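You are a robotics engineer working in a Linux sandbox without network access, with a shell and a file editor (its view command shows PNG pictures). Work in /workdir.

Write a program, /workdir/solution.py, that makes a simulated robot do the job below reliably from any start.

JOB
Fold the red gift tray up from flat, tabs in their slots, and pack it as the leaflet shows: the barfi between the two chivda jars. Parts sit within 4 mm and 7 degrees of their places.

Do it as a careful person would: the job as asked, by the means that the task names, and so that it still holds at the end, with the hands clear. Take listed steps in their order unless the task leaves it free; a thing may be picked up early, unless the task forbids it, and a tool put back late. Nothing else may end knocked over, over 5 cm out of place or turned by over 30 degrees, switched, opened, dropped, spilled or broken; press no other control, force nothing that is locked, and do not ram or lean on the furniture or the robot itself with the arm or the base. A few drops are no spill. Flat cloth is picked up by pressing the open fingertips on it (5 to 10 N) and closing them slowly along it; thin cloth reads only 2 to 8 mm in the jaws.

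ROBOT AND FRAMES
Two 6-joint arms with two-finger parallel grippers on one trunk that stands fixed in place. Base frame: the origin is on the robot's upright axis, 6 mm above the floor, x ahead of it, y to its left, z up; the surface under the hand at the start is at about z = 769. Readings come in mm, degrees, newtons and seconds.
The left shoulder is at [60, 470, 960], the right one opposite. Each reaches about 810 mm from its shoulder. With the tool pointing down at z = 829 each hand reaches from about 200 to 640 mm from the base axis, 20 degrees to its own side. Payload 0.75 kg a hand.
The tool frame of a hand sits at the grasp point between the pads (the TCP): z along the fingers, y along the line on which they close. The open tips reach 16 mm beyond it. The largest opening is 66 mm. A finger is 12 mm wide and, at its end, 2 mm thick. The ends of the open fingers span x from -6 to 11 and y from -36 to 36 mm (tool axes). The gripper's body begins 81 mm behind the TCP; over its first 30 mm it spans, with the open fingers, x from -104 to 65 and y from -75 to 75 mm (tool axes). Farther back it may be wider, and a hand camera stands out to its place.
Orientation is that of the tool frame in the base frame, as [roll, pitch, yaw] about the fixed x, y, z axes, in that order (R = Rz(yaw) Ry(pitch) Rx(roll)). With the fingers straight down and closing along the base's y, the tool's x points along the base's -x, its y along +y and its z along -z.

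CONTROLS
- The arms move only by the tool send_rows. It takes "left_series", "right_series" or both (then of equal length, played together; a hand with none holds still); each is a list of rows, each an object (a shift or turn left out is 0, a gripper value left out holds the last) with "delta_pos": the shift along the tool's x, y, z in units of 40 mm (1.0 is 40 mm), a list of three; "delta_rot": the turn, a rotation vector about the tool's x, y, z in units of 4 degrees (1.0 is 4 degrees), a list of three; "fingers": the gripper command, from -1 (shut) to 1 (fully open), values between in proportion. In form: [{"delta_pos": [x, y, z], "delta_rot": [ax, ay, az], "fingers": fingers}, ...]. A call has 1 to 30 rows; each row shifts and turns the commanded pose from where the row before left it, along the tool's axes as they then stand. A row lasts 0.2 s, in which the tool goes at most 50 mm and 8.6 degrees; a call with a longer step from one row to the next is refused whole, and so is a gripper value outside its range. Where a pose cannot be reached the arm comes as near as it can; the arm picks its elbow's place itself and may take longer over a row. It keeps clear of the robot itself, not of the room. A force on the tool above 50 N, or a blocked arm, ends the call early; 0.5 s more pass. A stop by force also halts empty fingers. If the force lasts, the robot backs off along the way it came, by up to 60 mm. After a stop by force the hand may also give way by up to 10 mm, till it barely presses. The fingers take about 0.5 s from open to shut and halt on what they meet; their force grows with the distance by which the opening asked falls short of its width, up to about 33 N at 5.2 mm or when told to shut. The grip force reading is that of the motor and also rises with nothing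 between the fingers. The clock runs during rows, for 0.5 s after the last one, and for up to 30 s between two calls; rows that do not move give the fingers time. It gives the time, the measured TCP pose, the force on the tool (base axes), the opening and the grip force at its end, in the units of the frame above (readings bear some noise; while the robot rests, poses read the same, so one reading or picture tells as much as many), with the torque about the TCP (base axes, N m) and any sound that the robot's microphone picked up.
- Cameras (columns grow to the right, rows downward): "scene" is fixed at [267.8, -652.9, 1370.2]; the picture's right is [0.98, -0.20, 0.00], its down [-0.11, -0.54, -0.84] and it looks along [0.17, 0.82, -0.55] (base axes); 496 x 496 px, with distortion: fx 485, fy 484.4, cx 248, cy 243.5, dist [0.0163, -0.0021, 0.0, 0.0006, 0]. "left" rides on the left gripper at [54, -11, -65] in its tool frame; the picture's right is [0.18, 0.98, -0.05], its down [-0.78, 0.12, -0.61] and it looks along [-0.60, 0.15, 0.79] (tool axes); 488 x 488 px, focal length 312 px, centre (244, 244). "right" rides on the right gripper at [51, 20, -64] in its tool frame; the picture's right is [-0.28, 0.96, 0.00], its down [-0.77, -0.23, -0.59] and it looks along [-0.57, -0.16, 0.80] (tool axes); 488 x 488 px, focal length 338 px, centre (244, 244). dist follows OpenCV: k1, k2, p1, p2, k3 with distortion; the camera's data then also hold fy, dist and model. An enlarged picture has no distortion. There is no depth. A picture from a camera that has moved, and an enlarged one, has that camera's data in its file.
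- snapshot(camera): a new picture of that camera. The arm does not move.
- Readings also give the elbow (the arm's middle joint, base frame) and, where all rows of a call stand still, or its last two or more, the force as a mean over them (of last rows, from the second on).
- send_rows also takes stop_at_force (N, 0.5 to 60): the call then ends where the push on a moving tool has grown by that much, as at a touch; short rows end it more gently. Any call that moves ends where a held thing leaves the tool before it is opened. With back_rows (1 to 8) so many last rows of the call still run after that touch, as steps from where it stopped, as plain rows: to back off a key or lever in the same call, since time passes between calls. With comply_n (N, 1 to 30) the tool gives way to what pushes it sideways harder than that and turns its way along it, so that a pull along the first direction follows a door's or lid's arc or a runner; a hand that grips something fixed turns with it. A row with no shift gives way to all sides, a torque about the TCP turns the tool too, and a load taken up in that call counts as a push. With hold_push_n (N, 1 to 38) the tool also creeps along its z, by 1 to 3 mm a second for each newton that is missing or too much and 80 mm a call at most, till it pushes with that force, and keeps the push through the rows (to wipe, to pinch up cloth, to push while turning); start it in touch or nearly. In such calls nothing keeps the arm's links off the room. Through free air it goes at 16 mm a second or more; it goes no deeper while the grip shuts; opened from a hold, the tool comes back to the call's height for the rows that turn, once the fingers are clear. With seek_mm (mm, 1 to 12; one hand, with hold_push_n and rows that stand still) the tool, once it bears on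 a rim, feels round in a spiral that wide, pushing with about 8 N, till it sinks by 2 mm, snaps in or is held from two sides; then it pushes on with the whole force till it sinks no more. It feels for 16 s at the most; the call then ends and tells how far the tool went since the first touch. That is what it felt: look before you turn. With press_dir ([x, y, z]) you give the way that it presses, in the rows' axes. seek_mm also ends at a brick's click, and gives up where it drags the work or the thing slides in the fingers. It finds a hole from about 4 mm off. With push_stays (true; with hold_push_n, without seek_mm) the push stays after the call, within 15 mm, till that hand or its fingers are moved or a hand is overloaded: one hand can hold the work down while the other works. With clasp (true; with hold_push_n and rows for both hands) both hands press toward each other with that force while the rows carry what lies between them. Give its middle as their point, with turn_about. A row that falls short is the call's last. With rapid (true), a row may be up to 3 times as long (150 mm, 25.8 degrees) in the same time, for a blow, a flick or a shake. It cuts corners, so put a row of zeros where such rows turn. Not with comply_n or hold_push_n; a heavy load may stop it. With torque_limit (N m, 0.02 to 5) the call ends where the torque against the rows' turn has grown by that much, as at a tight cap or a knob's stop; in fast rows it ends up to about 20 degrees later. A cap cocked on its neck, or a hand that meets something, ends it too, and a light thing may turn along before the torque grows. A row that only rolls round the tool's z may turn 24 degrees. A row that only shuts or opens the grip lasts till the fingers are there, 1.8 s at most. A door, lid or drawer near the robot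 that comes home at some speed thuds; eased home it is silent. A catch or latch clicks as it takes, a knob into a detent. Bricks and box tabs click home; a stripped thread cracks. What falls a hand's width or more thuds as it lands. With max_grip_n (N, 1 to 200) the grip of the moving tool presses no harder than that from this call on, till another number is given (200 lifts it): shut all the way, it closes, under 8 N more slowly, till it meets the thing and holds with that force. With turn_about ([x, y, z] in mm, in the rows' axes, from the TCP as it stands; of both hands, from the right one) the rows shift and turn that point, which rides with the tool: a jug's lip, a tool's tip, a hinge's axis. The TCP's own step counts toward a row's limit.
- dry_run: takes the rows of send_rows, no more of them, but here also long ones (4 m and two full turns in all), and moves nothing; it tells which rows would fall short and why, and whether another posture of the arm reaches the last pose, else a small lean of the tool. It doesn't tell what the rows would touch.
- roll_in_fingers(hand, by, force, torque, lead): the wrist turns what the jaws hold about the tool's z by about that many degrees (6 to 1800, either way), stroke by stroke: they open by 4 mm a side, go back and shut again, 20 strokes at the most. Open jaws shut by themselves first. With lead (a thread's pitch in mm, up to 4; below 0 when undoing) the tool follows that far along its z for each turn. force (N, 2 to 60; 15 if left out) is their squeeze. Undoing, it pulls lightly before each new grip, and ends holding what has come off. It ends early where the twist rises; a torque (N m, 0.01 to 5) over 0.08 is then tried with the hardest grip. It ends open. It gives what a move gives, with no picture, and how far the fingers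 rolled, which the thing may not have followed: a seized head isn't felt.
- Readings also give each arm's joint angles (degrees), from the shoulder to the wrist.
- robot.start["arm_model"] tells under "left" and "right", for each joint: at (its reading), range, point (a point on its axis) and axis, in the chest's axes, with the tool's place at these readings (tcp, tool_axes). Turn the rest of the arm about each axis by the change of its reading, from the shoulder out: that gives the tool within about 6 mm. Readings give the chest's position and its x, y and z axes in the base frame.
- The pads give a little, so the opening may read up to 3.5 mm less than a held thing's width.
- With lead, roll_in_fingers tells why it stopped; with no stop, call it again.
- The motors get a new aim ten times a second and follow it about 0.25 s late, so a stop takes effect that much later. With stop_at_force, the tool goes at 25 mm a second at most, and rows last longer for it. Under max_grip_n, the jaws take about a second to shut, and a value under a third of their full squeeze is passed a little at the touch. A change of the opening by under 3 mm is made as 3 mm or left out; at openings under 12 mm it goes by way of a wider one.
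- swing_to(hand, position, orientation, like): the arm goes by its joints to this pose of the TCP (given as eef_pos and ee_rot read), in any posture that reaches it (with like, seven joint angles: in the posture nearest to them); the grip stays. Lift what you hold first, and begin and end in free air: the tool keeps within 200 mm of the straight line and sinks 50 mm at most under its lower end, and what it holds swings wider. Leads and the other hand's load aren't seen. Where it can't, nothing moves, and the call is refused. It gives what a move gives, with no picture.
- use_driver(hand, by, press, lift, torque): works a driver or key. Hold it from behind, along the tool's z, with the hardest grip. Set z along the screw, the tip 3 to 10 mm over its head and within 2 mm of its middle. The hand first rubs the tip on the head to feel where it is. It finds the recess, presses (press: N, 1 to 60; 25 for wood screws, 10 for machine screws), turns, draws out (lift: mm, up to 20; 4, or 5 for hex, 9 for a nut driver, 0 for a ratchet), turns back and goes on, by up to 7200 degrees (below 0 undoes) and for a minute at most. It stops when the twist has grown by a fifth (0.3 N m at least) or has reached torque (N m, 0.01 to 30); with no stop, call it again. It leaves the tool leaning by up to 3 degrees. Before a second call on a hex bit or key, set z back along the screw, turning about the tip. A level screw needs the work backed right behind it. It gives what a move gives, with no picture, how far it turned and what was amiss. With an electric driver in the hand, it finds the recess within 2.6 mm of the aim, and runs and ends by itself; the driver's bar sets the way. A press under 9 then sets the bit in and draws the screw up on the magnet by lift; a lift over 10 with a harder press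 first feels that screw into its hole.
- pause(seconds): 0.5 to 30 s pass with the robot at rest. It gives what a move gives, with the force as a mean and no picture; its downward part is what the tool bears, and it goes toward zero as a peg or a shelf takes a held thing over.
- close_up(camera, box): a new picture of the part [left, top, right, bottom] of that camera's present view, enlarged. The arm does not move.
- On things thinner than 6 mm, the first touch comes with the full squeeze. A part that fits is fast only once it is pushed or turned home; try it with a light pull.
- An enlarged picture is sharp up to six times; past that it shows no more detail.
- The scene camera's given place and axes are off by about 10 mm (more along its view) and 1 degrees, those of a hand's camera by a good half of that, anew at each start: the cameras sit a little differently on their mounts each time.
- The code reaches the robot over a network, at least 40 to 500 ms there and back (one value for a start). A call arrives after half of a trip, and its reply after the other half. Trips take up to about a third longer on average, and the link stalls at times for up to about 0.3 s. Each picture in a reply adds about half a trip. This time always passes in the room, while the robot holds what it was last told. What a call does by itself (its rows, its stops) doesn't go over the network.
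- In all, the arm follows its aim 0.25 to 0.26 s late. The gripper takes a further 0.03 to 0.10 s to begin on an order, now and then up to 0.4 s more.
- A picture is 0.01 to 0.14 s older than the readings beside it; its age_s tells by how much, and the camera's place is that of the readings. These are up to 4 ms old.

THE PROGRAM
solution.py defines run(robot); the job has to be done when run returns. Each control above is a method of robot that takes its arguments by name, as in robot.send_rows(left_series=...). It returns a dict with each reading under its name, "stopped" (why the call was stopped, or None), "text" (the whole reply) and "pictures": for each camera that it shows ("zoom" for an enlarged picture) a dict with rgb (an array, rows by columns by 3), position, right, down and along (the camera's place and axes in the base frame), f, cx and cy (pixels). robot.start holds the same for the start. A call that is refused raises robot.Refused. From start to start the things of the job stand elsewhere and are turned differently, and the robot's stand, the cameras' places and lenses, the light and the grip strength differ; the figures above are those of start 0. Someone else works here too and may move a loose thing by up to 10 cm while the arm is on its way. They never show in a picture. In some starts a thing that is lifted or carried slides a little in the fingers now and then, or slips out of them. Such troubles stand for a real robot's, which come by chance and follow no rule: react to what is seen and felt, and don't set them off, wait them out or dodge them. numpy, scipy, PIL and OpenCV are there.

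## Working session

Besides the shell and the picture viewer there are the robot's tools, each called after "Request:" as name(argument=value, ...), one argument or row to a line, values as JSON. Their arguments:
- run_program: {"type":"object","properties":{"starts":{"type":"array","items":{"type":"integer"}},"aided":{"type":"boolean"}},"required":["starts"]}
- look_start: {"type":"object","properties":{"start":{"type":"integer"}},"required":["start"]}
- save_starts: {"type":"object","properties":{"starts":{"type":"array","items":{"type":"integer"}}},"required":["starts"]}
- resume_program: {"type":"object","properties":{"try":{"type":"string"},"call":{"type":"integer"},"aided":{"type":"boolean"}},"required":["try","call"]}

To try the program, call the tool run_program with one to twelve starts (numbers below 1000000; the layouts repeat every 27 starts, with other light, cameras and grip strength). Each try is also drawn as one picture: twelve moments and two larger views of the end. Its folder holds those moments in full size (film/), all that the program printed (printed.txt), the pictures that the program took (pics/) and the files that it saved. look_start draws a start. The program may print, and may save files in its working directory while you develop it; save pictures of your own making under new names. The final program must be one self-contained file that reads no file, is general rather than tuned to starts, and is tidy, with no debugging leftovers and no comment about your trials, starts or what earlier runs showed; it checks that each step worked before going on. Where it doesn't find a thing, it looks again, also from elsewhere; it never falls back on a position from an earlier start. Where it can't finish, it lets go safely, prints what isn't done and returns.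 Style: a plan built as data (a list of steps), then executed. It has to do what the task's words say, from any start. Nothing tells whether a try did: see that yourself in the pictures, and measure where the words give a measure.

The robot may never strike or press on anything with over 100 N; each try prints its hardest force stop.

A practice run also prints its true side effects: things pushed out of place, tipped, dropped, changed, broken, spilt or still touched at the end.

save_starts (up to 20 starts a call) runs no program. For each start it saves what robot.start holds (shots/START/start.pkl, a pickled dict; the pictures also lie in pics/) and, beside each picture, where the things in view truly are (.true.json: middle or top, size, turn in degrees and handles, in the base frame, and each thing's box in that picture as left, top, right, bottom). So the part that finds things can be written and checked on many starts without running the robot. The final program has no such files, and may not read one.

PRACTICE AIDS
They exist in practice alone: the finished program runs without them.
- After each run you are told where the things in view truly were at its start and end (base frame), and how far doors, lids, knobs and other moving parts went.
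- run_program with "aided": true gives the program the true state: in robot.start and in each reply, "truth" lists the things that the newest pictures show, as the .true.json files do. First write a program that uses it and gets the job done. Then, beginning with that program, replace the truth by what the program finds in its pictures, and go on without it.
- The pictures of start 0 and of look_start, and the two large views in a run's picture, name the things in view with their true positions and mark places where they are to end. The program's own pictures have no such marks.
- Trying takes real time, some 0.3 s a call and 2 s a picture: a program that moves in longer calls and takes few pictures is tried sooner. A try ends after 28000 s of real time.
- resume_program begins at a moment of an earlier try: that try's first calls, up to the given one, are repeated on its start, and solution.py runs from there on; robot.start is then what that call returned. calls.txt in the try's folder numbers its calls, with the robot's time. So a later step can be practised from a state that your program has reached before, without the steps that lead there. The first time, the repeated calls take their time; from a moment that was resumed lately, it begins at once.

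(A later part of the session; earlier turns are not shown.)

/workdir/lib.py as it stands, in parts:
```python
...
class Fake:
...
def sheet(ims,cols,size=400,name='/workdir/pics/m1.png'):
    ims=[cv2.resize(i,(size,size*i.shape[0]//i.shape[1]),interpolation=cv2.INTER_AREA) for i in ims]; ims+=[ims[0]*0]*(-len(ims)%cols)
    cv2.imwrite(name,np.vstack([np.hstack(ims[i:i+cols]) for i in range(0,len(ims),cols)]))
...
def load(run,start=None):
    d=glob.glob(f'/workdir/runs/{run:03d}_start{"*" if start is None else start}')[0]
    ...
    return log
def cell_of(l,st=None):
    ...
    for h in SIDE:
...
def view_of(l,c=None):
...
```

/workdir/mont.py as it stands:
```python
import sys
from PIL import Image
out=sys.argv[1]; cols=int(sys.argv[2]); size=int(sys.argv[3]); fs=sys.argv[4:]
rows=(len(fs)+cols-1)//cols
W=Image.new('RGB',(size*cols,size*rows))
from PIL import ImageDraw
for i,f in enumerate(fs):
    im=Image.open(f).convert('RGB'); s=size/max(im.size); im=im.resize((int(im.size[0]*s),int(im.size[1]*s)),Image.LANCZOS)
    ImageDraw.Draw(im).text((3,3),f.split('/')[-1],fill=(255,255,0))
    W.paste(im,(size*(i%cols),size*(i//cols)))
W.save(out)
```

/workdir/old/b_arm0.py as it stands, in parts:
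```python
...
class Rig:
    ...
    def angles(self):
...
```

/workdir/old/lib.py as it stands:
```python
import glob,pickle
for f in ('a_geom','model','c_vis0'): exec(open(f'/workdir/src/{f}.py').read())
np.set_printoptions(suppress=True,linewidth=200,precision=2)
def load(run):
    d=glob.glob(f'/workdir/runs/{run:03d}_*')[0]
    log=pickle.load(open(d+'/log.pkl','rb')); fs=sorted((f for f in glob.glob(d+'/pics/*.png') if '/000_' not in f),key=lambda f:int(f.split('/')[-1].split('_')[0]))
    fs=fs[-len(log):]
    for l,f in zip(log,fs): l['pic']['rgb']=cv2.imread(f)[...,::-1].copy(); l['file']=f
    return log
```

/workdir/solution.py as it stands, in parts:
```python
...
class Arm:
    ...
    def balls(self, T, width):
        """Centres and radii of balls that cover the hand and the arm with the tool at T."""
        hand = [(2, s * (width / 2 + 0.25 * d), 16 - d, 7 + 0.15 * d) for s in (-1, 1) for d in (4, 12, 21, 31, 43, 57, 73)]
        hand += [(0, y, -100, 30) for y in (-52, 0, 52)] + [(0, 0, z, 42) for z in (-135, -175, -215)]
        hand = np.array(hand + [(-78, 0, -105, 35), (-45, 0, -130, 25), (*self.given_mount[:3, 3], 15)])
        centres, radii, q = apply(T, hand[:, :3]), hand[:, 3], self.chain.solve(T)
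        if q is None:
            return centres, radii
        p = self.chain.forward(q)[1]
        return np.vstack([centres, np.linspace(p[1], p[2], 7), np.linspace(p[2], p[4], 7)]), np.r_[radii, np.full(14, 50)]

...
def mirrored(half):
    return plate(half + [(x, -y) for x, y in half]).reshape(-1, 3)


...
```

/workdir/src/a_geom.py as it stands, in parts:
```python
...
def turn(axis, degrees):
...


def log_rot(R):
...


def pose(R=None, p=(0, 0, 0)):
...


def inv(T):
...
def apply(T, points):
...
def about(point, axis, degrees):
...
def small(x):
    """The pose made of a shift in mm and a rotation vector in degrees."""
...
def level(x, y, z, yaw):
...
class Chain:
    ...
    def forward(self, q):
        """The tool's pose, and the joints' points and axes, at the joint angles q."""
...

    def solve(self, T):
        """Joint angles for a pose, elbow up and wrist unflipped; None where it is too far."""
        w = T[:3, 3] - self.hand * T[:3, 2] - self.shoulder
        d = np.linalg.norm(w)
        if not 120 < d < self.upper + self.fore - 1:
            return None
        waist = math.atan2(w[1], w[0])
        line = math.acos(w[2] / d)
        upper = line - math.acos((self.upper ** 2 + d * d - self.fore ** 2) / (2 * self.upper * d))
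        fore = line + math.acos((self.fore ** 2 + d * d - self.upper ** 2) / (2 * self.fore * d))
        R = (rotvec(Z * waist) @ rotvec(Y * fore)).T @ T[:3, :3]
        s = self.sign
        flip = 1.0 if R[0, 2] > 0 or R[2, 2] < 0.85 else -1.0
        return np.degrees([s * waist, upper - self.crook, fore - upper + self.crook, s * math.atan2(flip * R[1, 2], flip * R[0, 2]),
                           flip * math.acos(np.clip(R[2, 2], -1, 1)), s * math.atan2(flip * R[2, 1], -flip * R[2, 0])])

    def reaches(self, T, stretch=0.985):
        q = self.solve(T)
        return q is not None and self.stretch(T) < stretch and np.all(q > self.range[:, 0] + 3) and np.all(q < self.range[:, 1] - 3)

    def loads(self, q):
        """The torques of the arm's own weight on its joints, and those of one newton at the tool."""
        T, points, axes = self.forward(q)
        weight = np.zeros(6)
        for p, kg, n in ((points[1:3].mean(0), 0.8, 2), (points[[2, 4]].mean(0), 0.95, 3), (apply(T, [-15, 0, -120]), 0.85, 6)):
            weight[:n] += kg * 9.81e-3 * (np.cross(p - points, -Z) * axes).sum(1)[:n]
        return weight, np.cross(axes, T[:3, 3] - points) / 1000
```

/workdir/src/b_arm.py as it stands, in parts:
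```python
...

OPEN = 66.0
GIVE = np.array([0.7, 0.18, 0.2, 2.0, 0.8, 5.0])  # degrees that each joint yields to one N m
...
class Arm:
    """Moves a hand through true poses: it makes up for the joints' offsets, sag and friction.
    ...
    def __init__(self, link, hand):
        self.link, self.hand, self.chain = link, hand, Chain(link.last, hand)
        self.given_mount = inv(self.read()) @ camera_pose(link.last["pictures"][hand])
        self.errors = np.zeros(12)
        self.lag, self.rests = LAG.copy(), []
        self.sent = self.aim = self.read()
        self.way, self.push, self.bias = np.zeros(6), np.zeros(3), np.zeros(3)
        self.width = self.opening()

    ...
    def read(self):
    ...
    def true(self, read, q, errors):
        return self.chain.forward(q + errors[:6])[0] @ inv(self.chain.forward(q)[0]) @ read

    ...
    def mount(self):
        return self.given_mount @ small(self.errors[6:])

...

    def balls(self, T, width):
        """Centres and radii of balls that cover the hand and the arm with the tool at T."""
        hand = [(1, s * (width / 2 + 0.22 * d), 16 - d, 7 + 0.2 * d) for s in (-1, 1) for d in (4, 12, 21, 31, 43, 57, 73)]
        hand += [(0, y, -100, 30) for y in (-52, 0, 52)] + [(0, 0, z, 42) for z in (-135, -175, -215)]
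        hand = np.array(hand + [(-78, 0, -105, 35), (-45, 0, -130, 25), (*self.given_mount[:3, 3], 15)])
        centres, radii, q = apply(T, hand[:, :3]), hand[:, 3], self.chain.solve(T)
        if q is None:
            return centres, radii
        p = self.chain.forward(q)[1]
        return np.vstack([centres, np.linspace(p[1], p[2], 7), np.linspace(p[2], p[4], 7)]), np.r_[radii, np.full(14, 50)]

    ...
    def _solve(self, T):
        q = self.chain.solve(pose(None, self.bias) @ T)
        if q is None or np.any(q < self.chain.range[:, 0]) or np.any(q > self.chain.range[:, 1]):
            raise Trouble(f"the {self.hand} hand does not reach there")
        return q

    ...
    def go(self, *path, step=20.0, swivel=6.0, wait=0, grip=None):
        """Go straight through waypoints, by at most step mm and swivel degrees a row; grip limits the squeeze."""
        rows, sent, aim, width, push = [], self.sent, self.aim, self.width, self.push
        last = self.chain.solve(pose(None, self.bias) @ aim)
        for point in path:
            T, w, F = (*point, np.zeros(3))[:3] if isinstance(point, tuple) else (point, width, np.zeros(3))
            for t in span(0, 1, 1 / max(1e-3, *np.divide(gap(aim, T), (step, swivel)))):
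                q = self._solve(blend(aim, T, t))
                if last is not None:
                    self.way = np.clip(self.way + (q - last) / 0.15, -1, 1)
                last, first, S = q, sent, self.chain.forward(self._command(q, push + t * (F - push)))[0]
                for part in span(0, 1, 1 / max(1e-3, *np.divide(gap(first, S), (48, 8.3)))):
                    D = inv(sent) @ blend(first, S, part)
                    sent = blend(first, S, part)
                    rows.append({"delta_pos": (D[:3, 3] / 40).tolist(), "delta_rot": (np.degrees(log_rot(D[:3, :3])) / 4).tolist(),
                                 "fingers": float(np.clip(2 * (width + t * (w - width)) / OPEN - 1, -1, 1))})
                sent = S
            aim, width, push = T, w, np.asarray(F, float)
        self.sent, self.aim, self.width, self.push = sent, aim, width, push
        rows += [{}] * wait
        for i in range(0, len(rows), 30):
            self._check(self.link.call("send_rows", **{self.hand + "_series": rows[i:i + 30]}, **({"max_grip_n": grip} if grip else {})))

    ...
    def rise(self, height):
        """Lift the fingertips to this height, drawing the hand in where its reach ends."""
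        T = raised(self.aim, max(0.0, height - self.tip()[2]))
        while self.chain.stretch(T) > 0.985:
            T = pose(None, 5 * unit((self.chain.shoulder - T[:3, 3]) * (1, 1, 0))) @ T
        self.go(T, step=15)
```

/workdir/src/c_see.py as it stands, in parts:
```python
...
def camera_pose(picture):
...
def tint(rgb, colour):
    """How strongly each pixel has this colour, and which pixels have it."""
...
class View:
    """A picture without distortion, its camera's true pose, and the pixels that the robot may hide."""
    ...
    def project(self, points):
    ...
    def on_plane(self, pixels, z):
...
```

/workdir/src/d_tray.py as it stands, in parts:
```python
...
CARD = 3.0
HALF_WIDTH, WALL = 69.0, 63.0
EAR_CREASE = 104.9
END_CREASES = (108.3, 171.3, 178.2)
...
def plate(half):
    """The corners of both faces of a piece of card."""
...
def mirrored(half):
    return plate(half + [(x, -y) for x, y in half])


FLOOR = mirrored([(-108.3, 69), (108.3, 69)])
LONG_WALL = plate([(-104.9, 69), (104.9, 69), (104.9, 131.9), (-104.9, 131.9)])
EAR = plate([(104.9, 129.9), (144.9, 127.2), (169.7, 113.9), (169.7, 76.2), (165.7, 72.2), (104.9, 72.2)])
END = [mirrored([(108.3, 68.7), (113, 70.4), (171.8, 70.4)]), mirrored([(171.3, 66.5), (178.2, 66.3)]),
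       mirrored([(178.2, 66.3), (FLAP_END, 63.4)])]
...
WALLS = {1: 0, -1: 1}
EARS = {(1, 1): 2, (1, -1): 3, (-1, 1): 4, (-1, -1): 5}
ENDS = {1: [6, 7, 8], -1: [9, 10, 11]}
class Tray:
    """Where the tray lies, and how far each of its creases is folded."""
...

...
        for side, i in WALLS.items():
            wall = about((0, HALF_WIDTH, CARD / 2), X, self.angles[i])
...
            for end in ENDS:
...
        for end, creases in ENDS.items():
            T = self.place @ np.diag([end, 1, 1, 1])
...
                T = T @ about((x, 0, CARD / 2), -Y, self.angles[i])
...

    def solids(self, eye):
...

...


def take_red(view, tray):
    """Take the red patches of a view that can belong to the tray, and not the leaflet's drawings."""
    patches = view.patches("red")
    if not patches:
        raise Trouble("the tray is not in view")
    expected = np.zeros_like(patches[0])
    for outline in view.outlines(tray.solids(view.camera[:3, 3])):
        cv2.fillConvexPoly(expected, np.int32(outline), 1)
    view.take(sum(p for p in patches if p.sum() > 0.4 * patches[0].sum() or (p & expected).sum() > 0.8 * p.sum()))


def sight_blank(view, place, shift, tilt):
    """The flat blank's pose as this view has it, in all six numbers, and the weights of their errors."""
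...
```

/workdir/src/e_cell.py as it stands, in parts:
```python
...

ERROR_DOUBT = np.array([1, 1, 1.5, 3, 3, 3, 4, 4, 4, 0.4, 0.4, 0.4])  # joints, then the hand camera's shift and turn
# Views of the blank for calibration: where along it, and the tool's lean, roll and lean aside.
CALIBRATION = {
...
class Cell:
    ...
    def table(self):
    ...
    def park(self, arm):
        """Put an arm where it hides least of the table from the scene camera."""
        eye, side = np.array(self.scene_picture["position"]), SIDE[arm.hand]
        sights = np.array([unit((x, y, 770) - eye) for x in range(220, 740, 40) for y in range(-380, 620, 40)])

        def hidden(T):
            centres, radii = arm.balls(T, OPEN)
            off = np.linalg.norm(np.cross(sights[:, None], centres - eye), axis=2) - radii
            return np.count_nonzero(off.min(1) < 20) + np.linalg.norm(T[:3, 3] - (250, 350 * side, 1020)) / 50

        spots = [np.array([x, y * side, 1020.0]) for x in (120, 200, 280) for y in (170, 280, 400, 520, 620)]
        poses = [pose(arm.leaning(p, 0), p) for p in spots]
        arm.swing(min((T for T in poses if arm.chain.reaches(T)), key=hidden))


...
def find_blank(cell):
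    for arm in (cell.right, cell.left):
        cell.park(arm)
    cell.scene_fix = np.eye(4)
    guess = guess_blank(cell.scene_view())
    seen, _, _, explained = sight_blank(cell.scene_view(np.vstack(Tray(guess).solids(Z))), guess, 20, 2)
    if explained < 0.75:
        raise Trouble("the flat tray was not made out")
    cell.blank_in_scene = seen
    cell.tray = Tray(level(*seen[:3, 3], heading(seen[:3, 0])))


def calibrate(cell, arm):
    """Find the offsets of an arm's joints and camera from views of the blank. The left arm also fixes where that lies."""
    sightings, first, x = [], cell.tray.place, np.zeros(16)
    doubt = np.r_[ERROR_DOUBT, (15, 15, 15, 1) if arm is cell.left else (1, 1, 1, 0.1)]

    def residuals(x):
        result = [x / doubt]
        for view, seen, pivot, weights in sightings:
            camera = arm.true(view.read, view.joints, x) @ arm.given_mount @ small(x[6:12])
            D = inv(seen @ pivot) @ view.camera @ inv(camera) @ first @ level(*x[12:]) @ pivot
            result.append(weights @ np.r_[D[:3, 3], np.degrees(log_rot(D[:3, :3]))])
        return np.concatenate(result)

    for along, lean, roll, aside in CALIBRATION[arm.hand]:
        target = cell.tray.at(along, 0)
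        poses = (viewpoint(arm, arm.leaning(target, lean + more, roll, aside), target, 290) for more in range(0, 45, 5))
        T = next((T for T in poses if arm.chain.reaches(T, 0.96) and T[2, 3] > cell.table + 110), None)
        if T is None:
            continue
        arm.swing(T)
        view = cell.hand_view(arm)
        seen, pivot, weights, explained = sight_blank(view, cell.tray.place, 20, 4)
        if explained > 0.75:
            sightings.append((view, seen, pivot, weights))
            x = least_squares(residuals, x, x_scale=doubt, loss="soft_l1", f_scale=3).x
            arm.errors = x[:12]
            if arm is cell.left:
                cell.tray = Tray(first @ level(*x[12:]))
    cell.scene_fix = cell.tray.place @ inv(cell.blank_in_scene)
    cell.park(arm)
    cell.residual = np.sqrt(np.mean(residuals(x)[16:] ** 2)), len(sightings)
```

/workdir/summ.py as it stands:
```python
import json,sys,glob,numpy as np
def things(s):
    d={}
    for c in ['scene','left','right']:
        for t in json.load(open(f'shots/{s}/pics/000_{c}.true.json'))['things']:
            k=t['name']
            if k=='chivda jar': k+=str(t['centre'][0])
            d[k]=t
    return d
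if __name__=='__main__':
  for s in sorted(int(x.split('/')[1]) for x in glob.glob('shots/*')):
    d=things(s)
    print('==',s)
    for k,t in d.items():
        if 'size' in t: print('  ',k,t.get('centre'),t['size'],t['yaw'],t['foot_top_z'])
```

View /workdir/pics/m1.png

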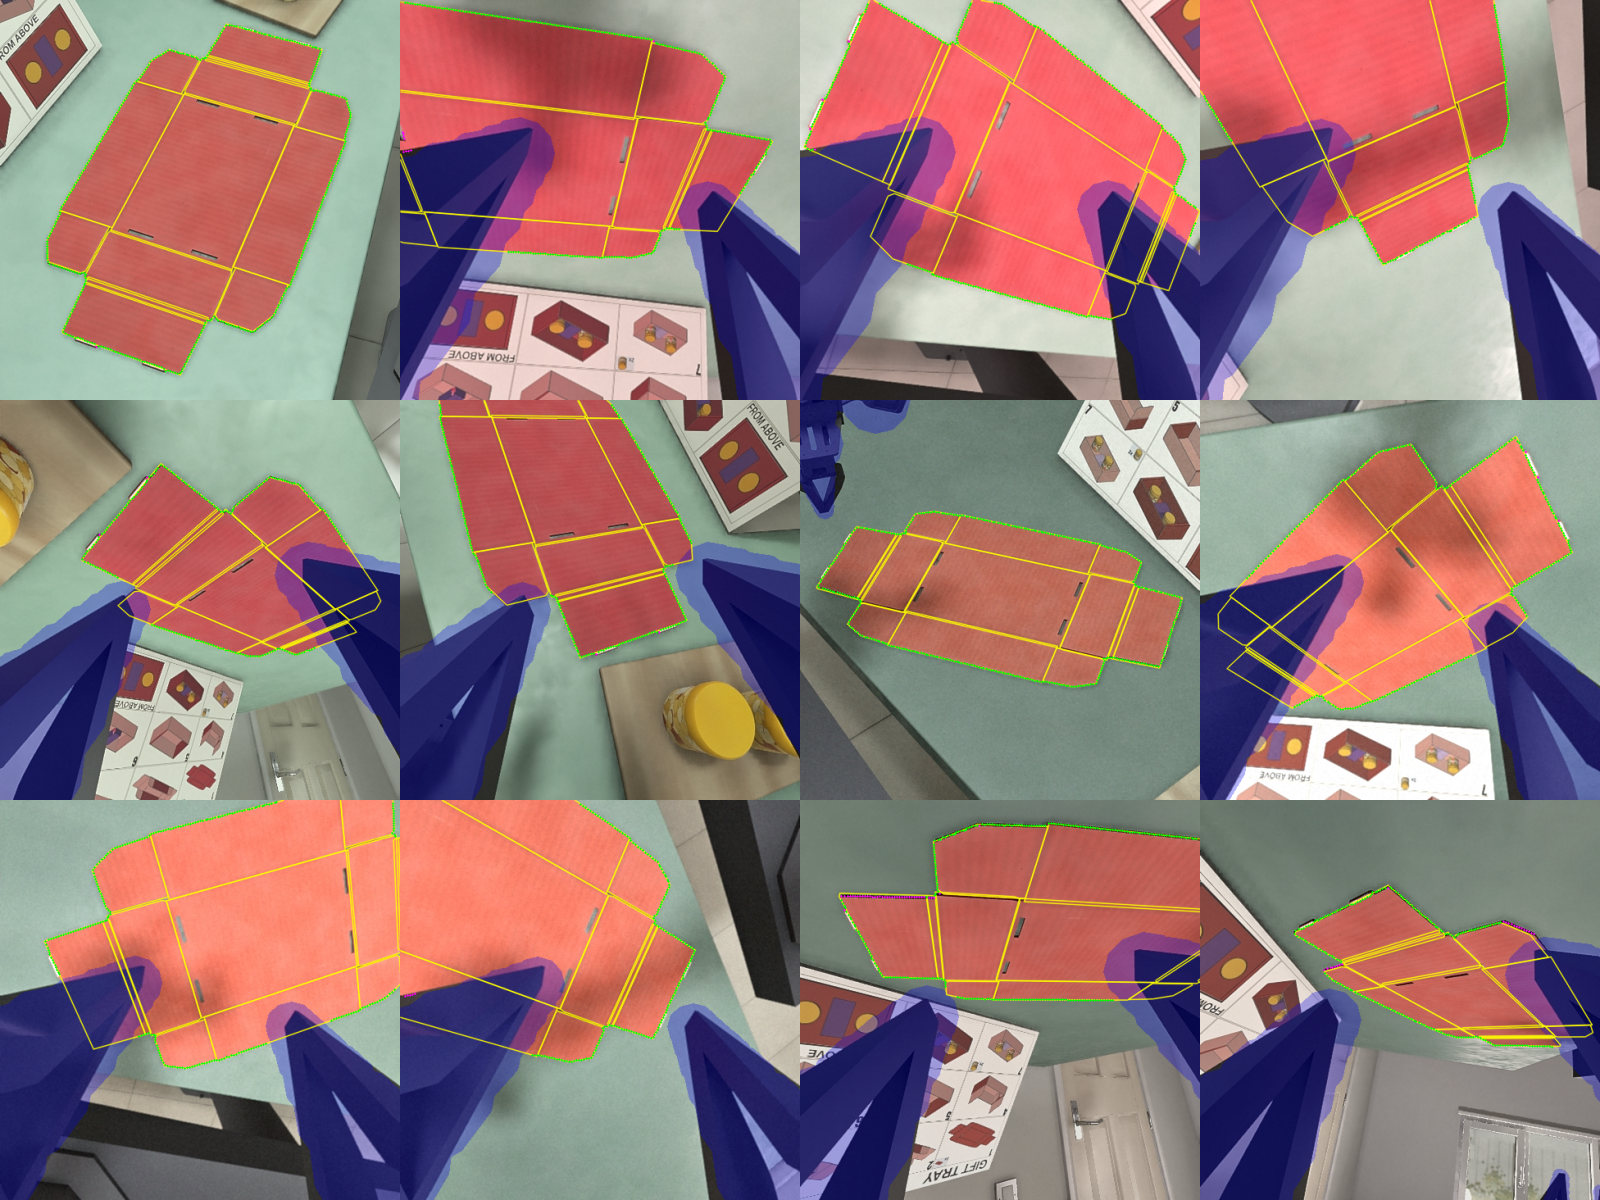

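```bash
cd /workdir && ls src exp && python3 - <<'E'
s=open('src/d_tray.py').read()
s=s.replace('''    return plate(half + [(x, -y) for x, y in half]).reshape(-1, 3)''','''    return plate(half + [(x, -y) for x, y in half])''')
old=s[s.index('    def solids(self, eye):'):s.index('def take_red')]
new='''    def parts(self):
        """Each piece of card, with the pose that takes it from the flat blank to where it is."""
        yield self.place, FLOOR
        for side, i in WALLS.items():
            wall = about((0, HALF_WIDTH, CARD / 2), X, self.angles[i])
            yield self.place @ np.diag([1, side, 1, 1]) @ wall, LONG_WALL
            for end in ENDS:
                yield self.place @ np.diag([end, side, 1, 1]) @ wall @ about((EAR_CREASE, 0, CARD / 2), -Y, self.angles[EARS[end, side]]), EAR
        for end, creases in ENDS.items():
            T = self.place @ np.diag([end, 1, 1, 1])
            for x, i, faces in zip(END_CREASES, creases, END):
                T = T @ about((x, 0, CARD / 2), -Y, self.angles[i])
                yield T, faces

    def solids(self, eye):
        """What looks red from the eye: the near face of each piece, and of the outer end walls their edges too."""
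        return [apply(T, np.vstack(faces) if faces is END[0] else faces[int((eye - T[:3, 3]) @ T[:3, 2] > 0)]) for T, faces in self.parts()]

    def corners(self):
        return np.vstack([apply(T, np.vstack(faces)) for T, faces in self.parts()])


'''
s=s.replace(old,new); open('src/d_tray.py','w').write(s)
s=open('src/b_arm.py').read()
s=s.replace("(2, s * (width / 2 + 0.25 * d), 16 - d, 7 + 0.15 * d)","(1, s * (width / 2 + 0.22 * d), 16 - d, 7 + 0.2 * d)")
open('src/b_arm.py','w').write(s)
E
cat > t3.py <<'E'
from lib import *
ims=[]; S={}
for s in (0,7,19,23):
    log=load(29,s); c=cell_of(log[-1]); d=things(s); z=np.mean([t['centre'][2] for k,t in d.items() if 'pivot' in t])-1.5
    pts=[]
    for k,t in d.items():
        if 'pivot' in t and 'wall' in k:
            m=(0,100.5 if 'front' in k else -100.5) if k.endswith(('front wall','back wall')) else ((1 if 'left' in k else -1)*(139.8 if 'outer' in k else 174.8 if 'top' in k else 208.9),0)
            pts.append((m,t['centre'][:2]))
    r=least_squares(lambda x:np.concatenate([apply(level(x[0],x[1],0,x[2]),[*m,0])[:2]-p for m,p in pts]),[400,200,100]).x; first=level(r[0],r[1],z,r[2])
    for arm in (c.left,c.right):
        ss=[]
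        for l in log[2:14]:
            if l['cam']=='scene': break
            if l['cam']==arm.hand: v=view_of(l,c); ss.append((v,*sight_blank(v,c.tray.place,20,4)[:3]))
        S[s,arm.hand]=(arm,first,ss)
        doubt=np.array([.01,.3,.3,3,3,3,6,6,6,.5,.5,.5,10,10,10,1])
        def residuals(x):
            result=[x/doubt]
            for view,seen,pivot,weights in ss:
                camera=arm.true(view.read,view.joints,x)@arm.given_mount@small(x[6:12])
                D=inv(seen@pivot)@view.camera@inv(camera)@pose(None,x[12:15])@first@level(0,0,0,x[15])@pivot
                result.append(weights@np.r_[D[:3,3],np.degrees(log_rot(D[:3,:3]))])
            return np.concatenate(result)
        R=least_squares(residuals,np.zeros(16),x_scale=doubt); x=R.x
        print(s,arm.hand[0],x[1:6].round(2),x[6:9].round(1),x[9:12].round(2),x[12:].round(1),'rms %.2f'%np.sqrt(np.mean(R.fun[16:]**2)),'sd',np.sqrt(np.diag(np.linalg.inv(R.jac.T@R.jac)))[[6,7,8,12,13,14]].round(1))
        arm.errors=x[:12]; v=ss[0][0]; im=np.max([k[0].rgb for k in ss],0)[...,::-1].copy(); C=arm.mount()
        for sg in (-1,1):
            p=apply(inv(C),[(9,sg*33,16),(-3,sg*33,16)]); p=p[:,:2]/p[:,2:]*v.f+v.centre; cv2.line(im,*map(tuple,np.int32(p.round())),(255,0,0),1)
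        ims.append(im[100:380])
cv2.imwrite('pics/m1.png',np.vstack([np.hstack(ims[i:i+2]) for i in range(0,8,2)]))
E
python3 t3.py
```

```text
exp:
e1.py

src:
a_geom.py
b_arm.py
c_see.py
d_tray.py
dev.py
e_cell.py
model.py
0 l [ 0.04 -0.08  0.97  1.76 -1.32] [-2.3 -6.2 -5.8] [ 0.16 -0.4  -0.24] [-6.6 -2.9 -1.5 -0.1] rms 0.53 sd [0.6 0.4 0.5 0.4 0.4 0.9]
0 r [-0.08 -0.03 -1.62 -0.2  -0.21] [-2.8 -3.5 -2.9] [-0.02  0.29  0.23] [ 5.9 -6.8  1.4 -0.6] rms 0.24 sd [0.7 1.  2.  1.6 1.  2.9]
7 l [ 0.14  0.01 -4.04 -0.64  4.23] [-4.8 -6.9 -9.3] [ 0.15 -0.09 -0.18] [ 4.6 10.6 -1.   1.3] rms 0.78 sd [0.6 0.4 0.5 0.4 0.3 0.8]
7 r [0.18 0.14 1.79 1.32 0.34] [ 0.5 -1.3 -2.2] [-0.07  0.19  0.13] [-14.7   6.1  -2.9   0.8] rms 0.20 sd [0.6 0.8 1.6 1.2 1.1 2.5]
19 l [ 0.06  0.   -0.66  0.5  -1.25] [  0.5   0.4 -10.1] [ 0.04 -0.36 -0.2 ] [-1.4  1.8 -0.3  0.3] rms 0.52 sd [0.6 0.4 0.5 0.5 0.4 0.9]
19 r [-0.05 -0.06 -1.6  -0.67 -3.88] [-2.4  4.9  5.4] [ 0.35  0.07 -0.1 ] [10.5 -7.1  0.1 -0.9] rms 0.39 sd [0.6 0.9 1.7 1.  1.3 2.9]
23 l [ 0.03  0.08 -0.44 -2.13 -1.06] [-5.4  2.  -2.3] [-0.15  0.26  0.27] [ 7.3  1.6 -0.9  0.3] rms 0.51 sd [0.5 0.4 0.4 0.4 0.3 0.7]
23 r [ 0.12  0.12  1.4   1.87 -1.77] [ 2.6 -2.  -4.4] [-0.04  0.12  0.  ] [-13.3   4.1  -4.5   0.4] rms 0.19 sd [0.9 0.9 2.5 1.5 1.3 3.4]
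```

View /workdir/pics/m1.png

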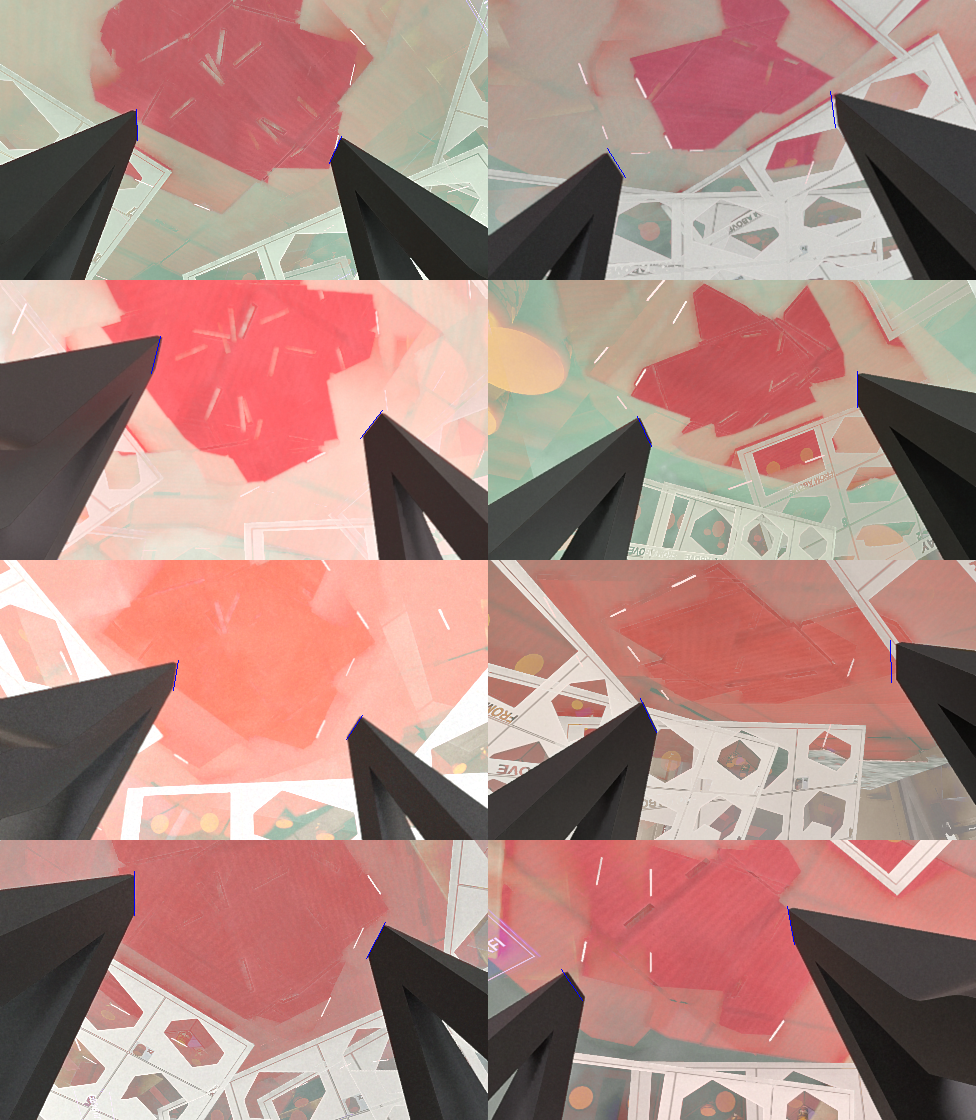

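```bash
cd /workdir && python3 - <<'E'
s=open('src/a_geom.py').read()
i=s.index('    def reaches'); j=s.index('    def loads'); s=s[:i]+s[j:]; open('src/a_geom.py','w').write(s)
s=open('src/b_arm.py').read()
s=s.replace("self.errors = np.zeros(12)","self.errors = np.zeros(15)  # of the six joints, the camera's place and turn, and the place of the arm's foot")
s=s.replace("return self.chain.forward(q + errors[:6])[0] @ inv(self.chain.forward(q)[0]) @ read","return pose(None, errors[12:15]) @ self.chain.forward(q + errors[:6])[0] @ inv(self.chain.forward(q)[0]) @ read")
s=s.replace("small(self.errors[6:])","small(self.errors[6:12])")
s=s.replace('''    def balls(self, T, width):''','''    def solve(self, T):
        """The true joint angles for a true pose, or None."""
        q = self.chain.solve(pose(None, -self.errors[12:]) @ T)
        return q if q is not None and np.all(q > self.chain.range[:, 0]) and np.all(q < self.chain.range[:, 1]) else None

    def stretch(self, T):
        return self.chain.stretch(pose(None, -self.errors[12:]) @ T)

    def reaches(self, *path, stretch=0.98):
        """Whether the arm can go through these poses with room in every joint."""
        q = [self.solve(T) if self.stretch(T) < stretch else None for T in path]
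        if any(k is None for k in q):
            return False
        return np.all(q > self.chain.range[:, 0] + 7) and np.all(q < self.chain.range[:, 1] - 7) and np.all(np.abs(np.diff(q, axis=0)) < 120)

    def balls(self, T, width):''')
s=s.replace("hand[:, 3], self.chain.solve(T)","hand[:, 3], self.solve(T)").replace("p = self.chain.forward(q)[1]\n","p = self.chain.forward(q)[1] + self.errors[12:]\n")
s=s.replace('''        q = self.chain.solve(pose(None, self.bias) @ T)
        if q is None or np.any(q < self.chain.range[:, 0]) or np.any(q > self.chain.range[:, 1]):''','''        q = self.solve(pose(None, self.bias) @ T)
        if q is None:''')
s=s.replace("last = self.chain.solve(pose(None, self.bias) @ aim)","last = self.solve(pose(None, self.bias) @ aim)").replace("while self.chain.stretch(T) > 0.985:","while self.stretch(T) > 0.98:")
open('src/b_arm.py','w').write(s)
s=open('src/e_cell.py').read()
s=s.replace("ERROR_DOUBT = np.array([1, 1, 1.5, 3, 3, 3, 4, 4, 4, 0.4, 0.4, 0.4])  # joints, then the hand camera's shift and turn\n","""# How far off Arm.errors may be, and then the blank's place and turn. All places are reckoned from the left arm's foot.
DOUBT = {"left": np.array([0.01, 0.2, 0.2, 3, 3, 3, 6, 6, 6, 0.5, 0.5, 0.5, 0.01, 0.01, 0.01, 30, 30, 30, 2]),
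         "right": np.array([1.5, 0.2, 0.2, 3, 3, 3, 6, 6, 6, 0.5, 0.5, 0.5, 15, 15, 1.5, 0.01, 0.01, 0.01, 0.01])}
""")
s=s.replace("""cell.tray.place, np.zeros(16)
    doubt = np.r_[ERROR_DOUBT, (15, 15, 15, 1) if arm is cell.left else (1, 1, 1, 0.1)]
""","""cell.tray.place, np.zeros(19)
    doubt = DOUBT[arm.hand]
""").replace("level(*x[12:])","level(*x[15:])").replace("arm.errors = x[:12]","arm.errors = x[:15]").replace("[16:]","[19:]")
s=s.replace("""            if arm is cell.left:
                cell.tray = Tray""","""            cell.tray = Tray""").replace("arm.chain.reaches(T, 0.96)","arm.reaches(T, stretch=0.96)").replace("arm.chain.reaches(T)","arm.reaches(T)").replace("np.vstack(Tray(guess).solids(Z))","Tray(guess).corners()")
open('src/e_cell.py','w').write(s)
E
python3 mont.py pics/m1.png 4 400 $(ls runs/029_start0/pics/*.png | tail -4) $(ls runs/029_start23/pics/*.png | tail -4)
```

```text
(no output)
```

View /workdir/pics/m1.png

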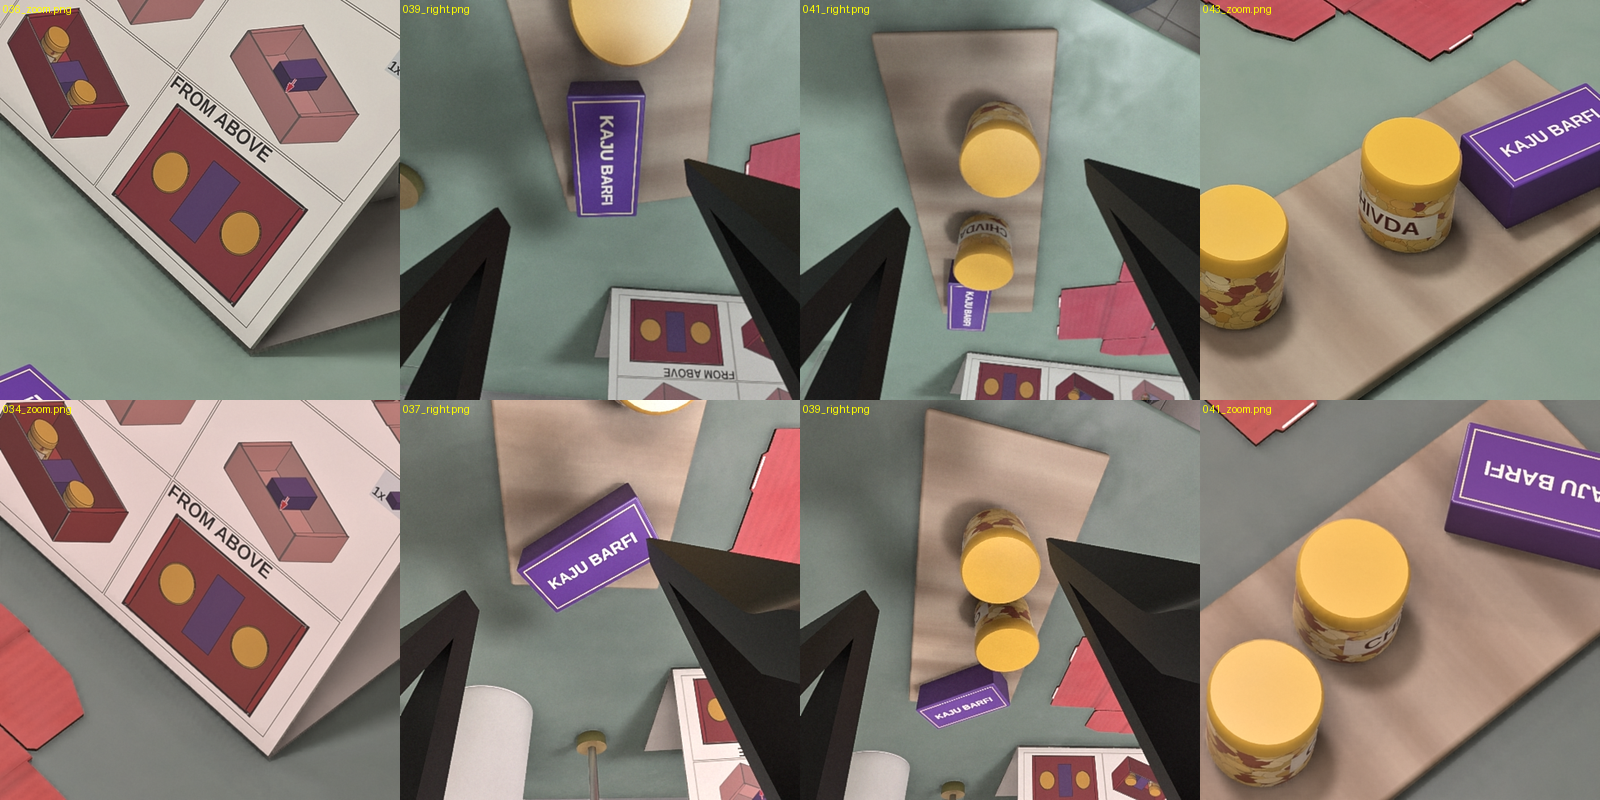

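```bash
cd /workdir && cat > t4.py <<'E'
from lib import *
ims=[]
for f in ('runs/029_start0/pics/036_zoom.png','runs/029_start23/pics/034_zoom.png'):
    im=cv2.imread(f); m=np.uint8(im[...,0]<125); m=cv2.morphologyEx(m,cv2.MORPH_OPEN,np.ones((3,3)))
    c=max(cv2.findContours(m,cv2.RETR_EXTERNAL,cv2.CHAIN_APPROX_NONE)[0],key=cv2.contourArea); q=cv2.approxPolyDP(c,10,True)[:,0].astype('f4'); c=c[:,0].astype('f4')
    dst=np.float32([(-109.8,70.5),(-109.8,-70.5),(109.8,-70.5),(109.8,70.5)])
    def res(x):
        p=np.c_[c,np.ones(len(c))]@np.r_[x,1].reshape(3,3).T; p=p[:,:2]/p[:,2:]; return (abs(p)-(109.8,70.5)).max(1)
    H=cv2.getPerspectiveTransform(q,dst); H=np.r_[least_squares(res,H.ravel()[:8],x_scale='jac',loss='soft_l1',f_scale=.3).x,1].reshape(3,3)
    r=cv2.warpPerspective(im,np.array([[3,0,360],[0,-3,240],[0,0,1]])@H,(720,480),flags=cv2.INTER_CUBIC); ims.append(r)
    for col in ('purple','yellow'):
        n,lab,st,ce=cv2.connectedComponentsWithStats(np.uint8(tint(r[...,::-1],col)[1]))
        for s,k in zip(st[1:],ce[1:]):
            if s[4]>3000: print(col,(k-(360,240))/3,s[2:4]/3)
cv2.imwrite('pics/m1.png',np.hstack(ims))
print([t for k,t in things(0).items() if k.startswith(('barfi','chiv'))])
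E
python3 t4.py
```

```text
Traceback (most recent call last):
  File "/workdir/t4.py", line 9, in <module>
    H=cv2.getPerspectiveTransform(q,dst); H=np.r_[least_squares(res,H.ravel()[:8],x_scale='jac',loss='soft_l1',f_scale=.3).x,1].reshape(3,3)
cv2.error: OpenCV(4.12.0) /io/opencv/modules/imgproc/src/imgwarp.cpp:3565: error: (-215:Assertion failed) src.checkVector(2, CV_32F) == 4 && dst.checkVector(2, CV_32F) == 4 in function 'getPerspectiveTransform'
```

View /workdir/pics/m1.png

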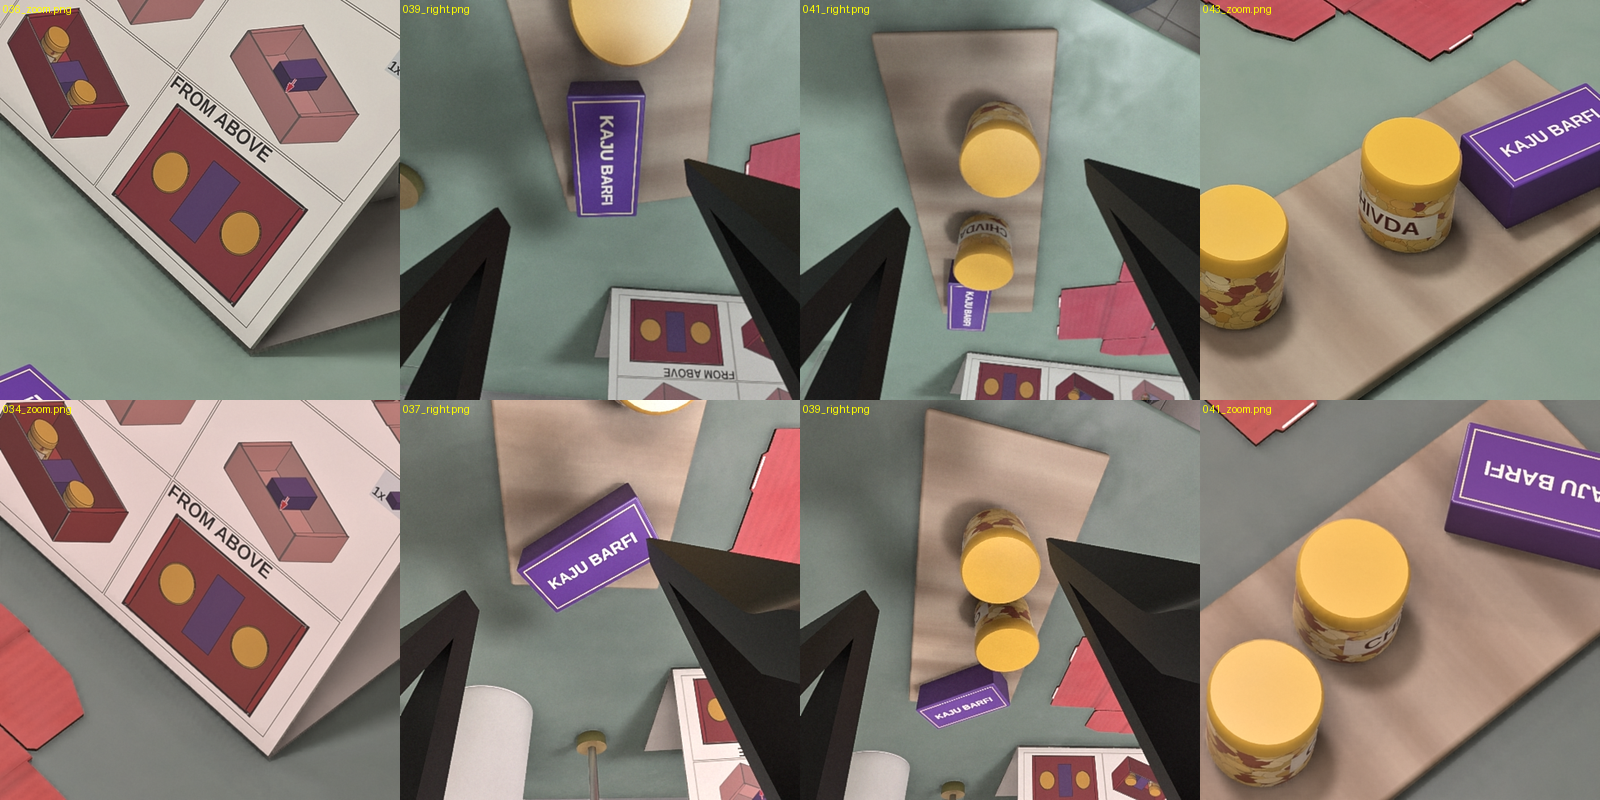

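```bash
cd /workdir && sed -i 's/key=cv2.contourArea); q/key=lambda c:cv2.pointPolygonTest(c,(258,255),True)); q/' t4.py && python3 t4.py
```

```text
purple [ 0.2 -0. ] [43.33 89.  ]
yellow [-60.75   0.09] [45.33 45.67]
yellow [61.38  0.42] [45.33 45.67]
purple [0.02 0.01] [41.67 87.33]
yellow [-60.95   0.39] [44.67 44.67]
yellow [61.2   0.37] [44.67 45.  ]
[{'name': 'barfi pack', 'centre': [573.0, -141.0, 796.0], 'size': [90.0, 45.0, 32.0], 'yaw': 17.0, 'tilt': 0, 'foot_top_z': [780.0, 812.0], 'box': [250, 263, 308, 325]}, {'name': 'chivda jar', 'centre': [385.0, -188.0, 805.0], 'size': [52.0, 52.0, 51.0], 'yaw': 149.0, 'tilt': 0, 'foot_top_z': [780.0, 831.0], 'box': [179, 169, 228, 228]}, {'name': 'chivda jar', 'centre': [486.0, -158.0, 805.0], 'size': [52.0, 52.0, 51.0], 'yaw': -61.0, 'tilt': 0, 'foot_top_z': [780.0, 831.0], 'box': [233, 232, 274, 285]}]
```

View /workdir/pics/m1.png

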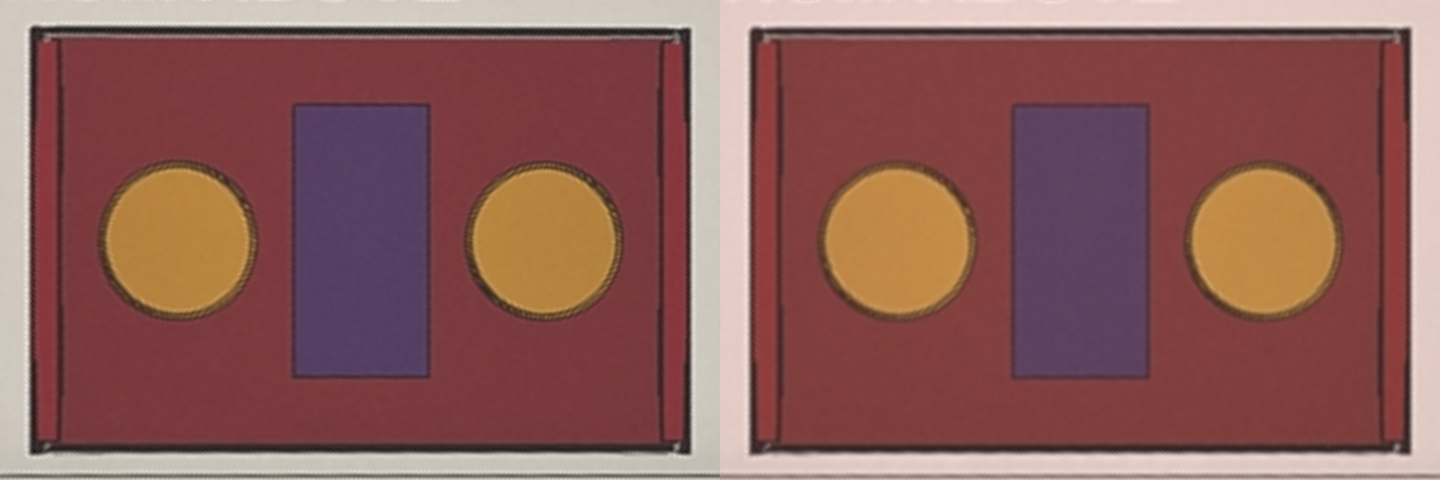

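```bash
cd /workdir && cat >> src/d_tray.py <<'E'


class TableMap:
    """The bare table round the blank: as far out from it as the views agree on no edge."""

    CELL = 2.0
    HALF = np.array([560.0, 400.0])

    def __init__(self):
        x, y = np.meshgrid(*(np.arange(-h, h, self.CELL) for h in self.HALF))
        self.grid = np.dstack([x, y, 0 * x])
        self.edges, self.looks = np.zeros(x.shape, np.uint8), np.zeros(x.shape, np.uint8)

    def add(self, view, blank):
        """Count the edges in a view in which the flat blank has this pose."""
        points = apply(blank, self.grid)
        pixels = np.float32(view.project(points))
        flat = np.log(cv2.remap(cv2.GaussianBlur(np.float32(view.rgb), (0, 0), 0.7), pixels, None, cv2.INTER_LINEAR) + 20)
        step = np.hypot(*np.gradient(cv2.GaussianBlur(flat, (0, 0), 0.8), axis=(0, 1))).max(2)
        steep = np.linalg.norm(points - view.camera[:3, 3], axis=2) < 2.4 * (view.camera[2, 3] - blank[2, 3])
        known = cv2.erode(cv2.remap(view.free, pixels, None, cv2.INTER_NEAREST), np.ones((11, 11))) & steep
        self.edges += cv2.dilate(np.uint8(step > 0.03), np.ones((3, 3))) & known
        self.looks += known

    def finish(self, blank):
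        self.blank = blank
        covered = np.zeros(self.looks.shape, np.uint8)
        for solid in Tray(np.eye(4)).solids(Z):
            cv2.fillConvexPoly(covered, cv2.convexHull(np.int32((solid[:, :2] + self.HALF) / self.CELL)), 1)
        bare = np.uint8(self.edges < 0.45 * self.looks) | cv2.dilate(covered, np.ones((15, 15)))
        middle, flags = tuple(self.HALF / self.CELL), cv2.INTER_NEAREST | cv2.WARP_FILL_OUTLIERS
        rays = np.minimum.accumulate(cv2.warpPolar(bare, (700, 1440), middle, 350, flags), axis=1)
        rays = cv2.morphologyEx(rays, cv2.MORPH_OPEN, np.ones((25, 1)))
        bare = cv2.warpPolar(rays, bare.shape[::-1], middle, 350, flags | cv2.WARP_INVERSE_MAP)
        self.bare = self._distances(bare)
        # Card may also pass over the table's front edge, as far as the robot's own plate.
        toward_robot = -blank[0, :2] * 90 / self.CELL
        beyond = cv2.warpAffine(bare, np.column_stack([np.eye(2), toward_robot]), bare.shape[::-1], flags=cv2.INTER_NEAREST)
        self.airy = self._distances(bare | beyond & (apply(blank, self.grid)[..., 0] > PLATE_EDGE))
        self.grid = None

    def _distances(self, mask):
        return np.float16(self.CELL * (cv2.distanceTransform(mask, cv2.DIST_L2, 5) - cv2.distanceTransform(1 - mask, cv2.DIST_L2, 5)))

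    def room(self, points, overhang=False):
        """How far the nearest of these points is from the end of the bare table."""
        p = (apply(inv(self.blank), np.atleast_2d(points))[:, :2] + self.HALF) / self.CELL
        p = np.int32(np.clip(p, 0, np.array(self.bare.shape[::-1]) - 1))
        return float((self.airy if overhang else self.bare)[p[:, 1], p[:, 0]].min())
E
sed -i 's/^OPEN = 66.0/OPEN = 66.0\nPLATE_EDGE = 170.0  # how far ahead the plate reaches on which the arms stand/' src/b_arm.py
cat > t5.py <<'E'
from lib import *
for s,px in ((0,[(133,200),(129,450)]),(18,[(50,240),(290,420)]),(19,[(60,245),(230,480)]),(22,[(130,130),(135,250)])):
    p=Fake(s).start['pictures']['scene']; v=View(p,camera_pose(p),(np.zeros((0,3)),np.zeros(0)))
    print(s,[v.on_plane(np.array(px,float),z)[:,0].round() for z in (780,810,830,850)])
ims=[]
for s in (0,7,19,23):
    log=load(29,s); c=cell_of(log[-1]); M=TableMap()
    for a in (c.left,c.right): a.errors=np.r_[a.errors,0,0,0]
    for i,l in enumerate(log[:14]):
        if i>1 and l['cam']=='scene': break
        v=view_of(l,c); M.add(v,sight_blank(v,c.tray.place,20,4)[0])
    M.finish(c.tray.place)
    ims.append(np.uint8(np.dstack([(M.airy>0)*120+(M.looks==0)*60,(M.bare>0)*160,255.*M.edges/np.maximum(M.looks,1)]))[:,::-1]); print(M.airy.max())
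sheet(ims,2,560)
E
python3 t5.py
```

```text
0 [array([195., 189.]), array([199., 193.]), array([202., 195.]), array([204., 198.])]
18 [array([213., 204.]), array([197., 188.]), array([186., 178.]), array([175., 167.])]
19 [array([161., 176.]), array([155., 170.]), array([150., 165.]), array([146., 161.])]
22 [array([225., 233.]), array([230., 238.]), array([234., 242.]), array([237., 245.])]
250.5
236.0
255.1
235.2
```

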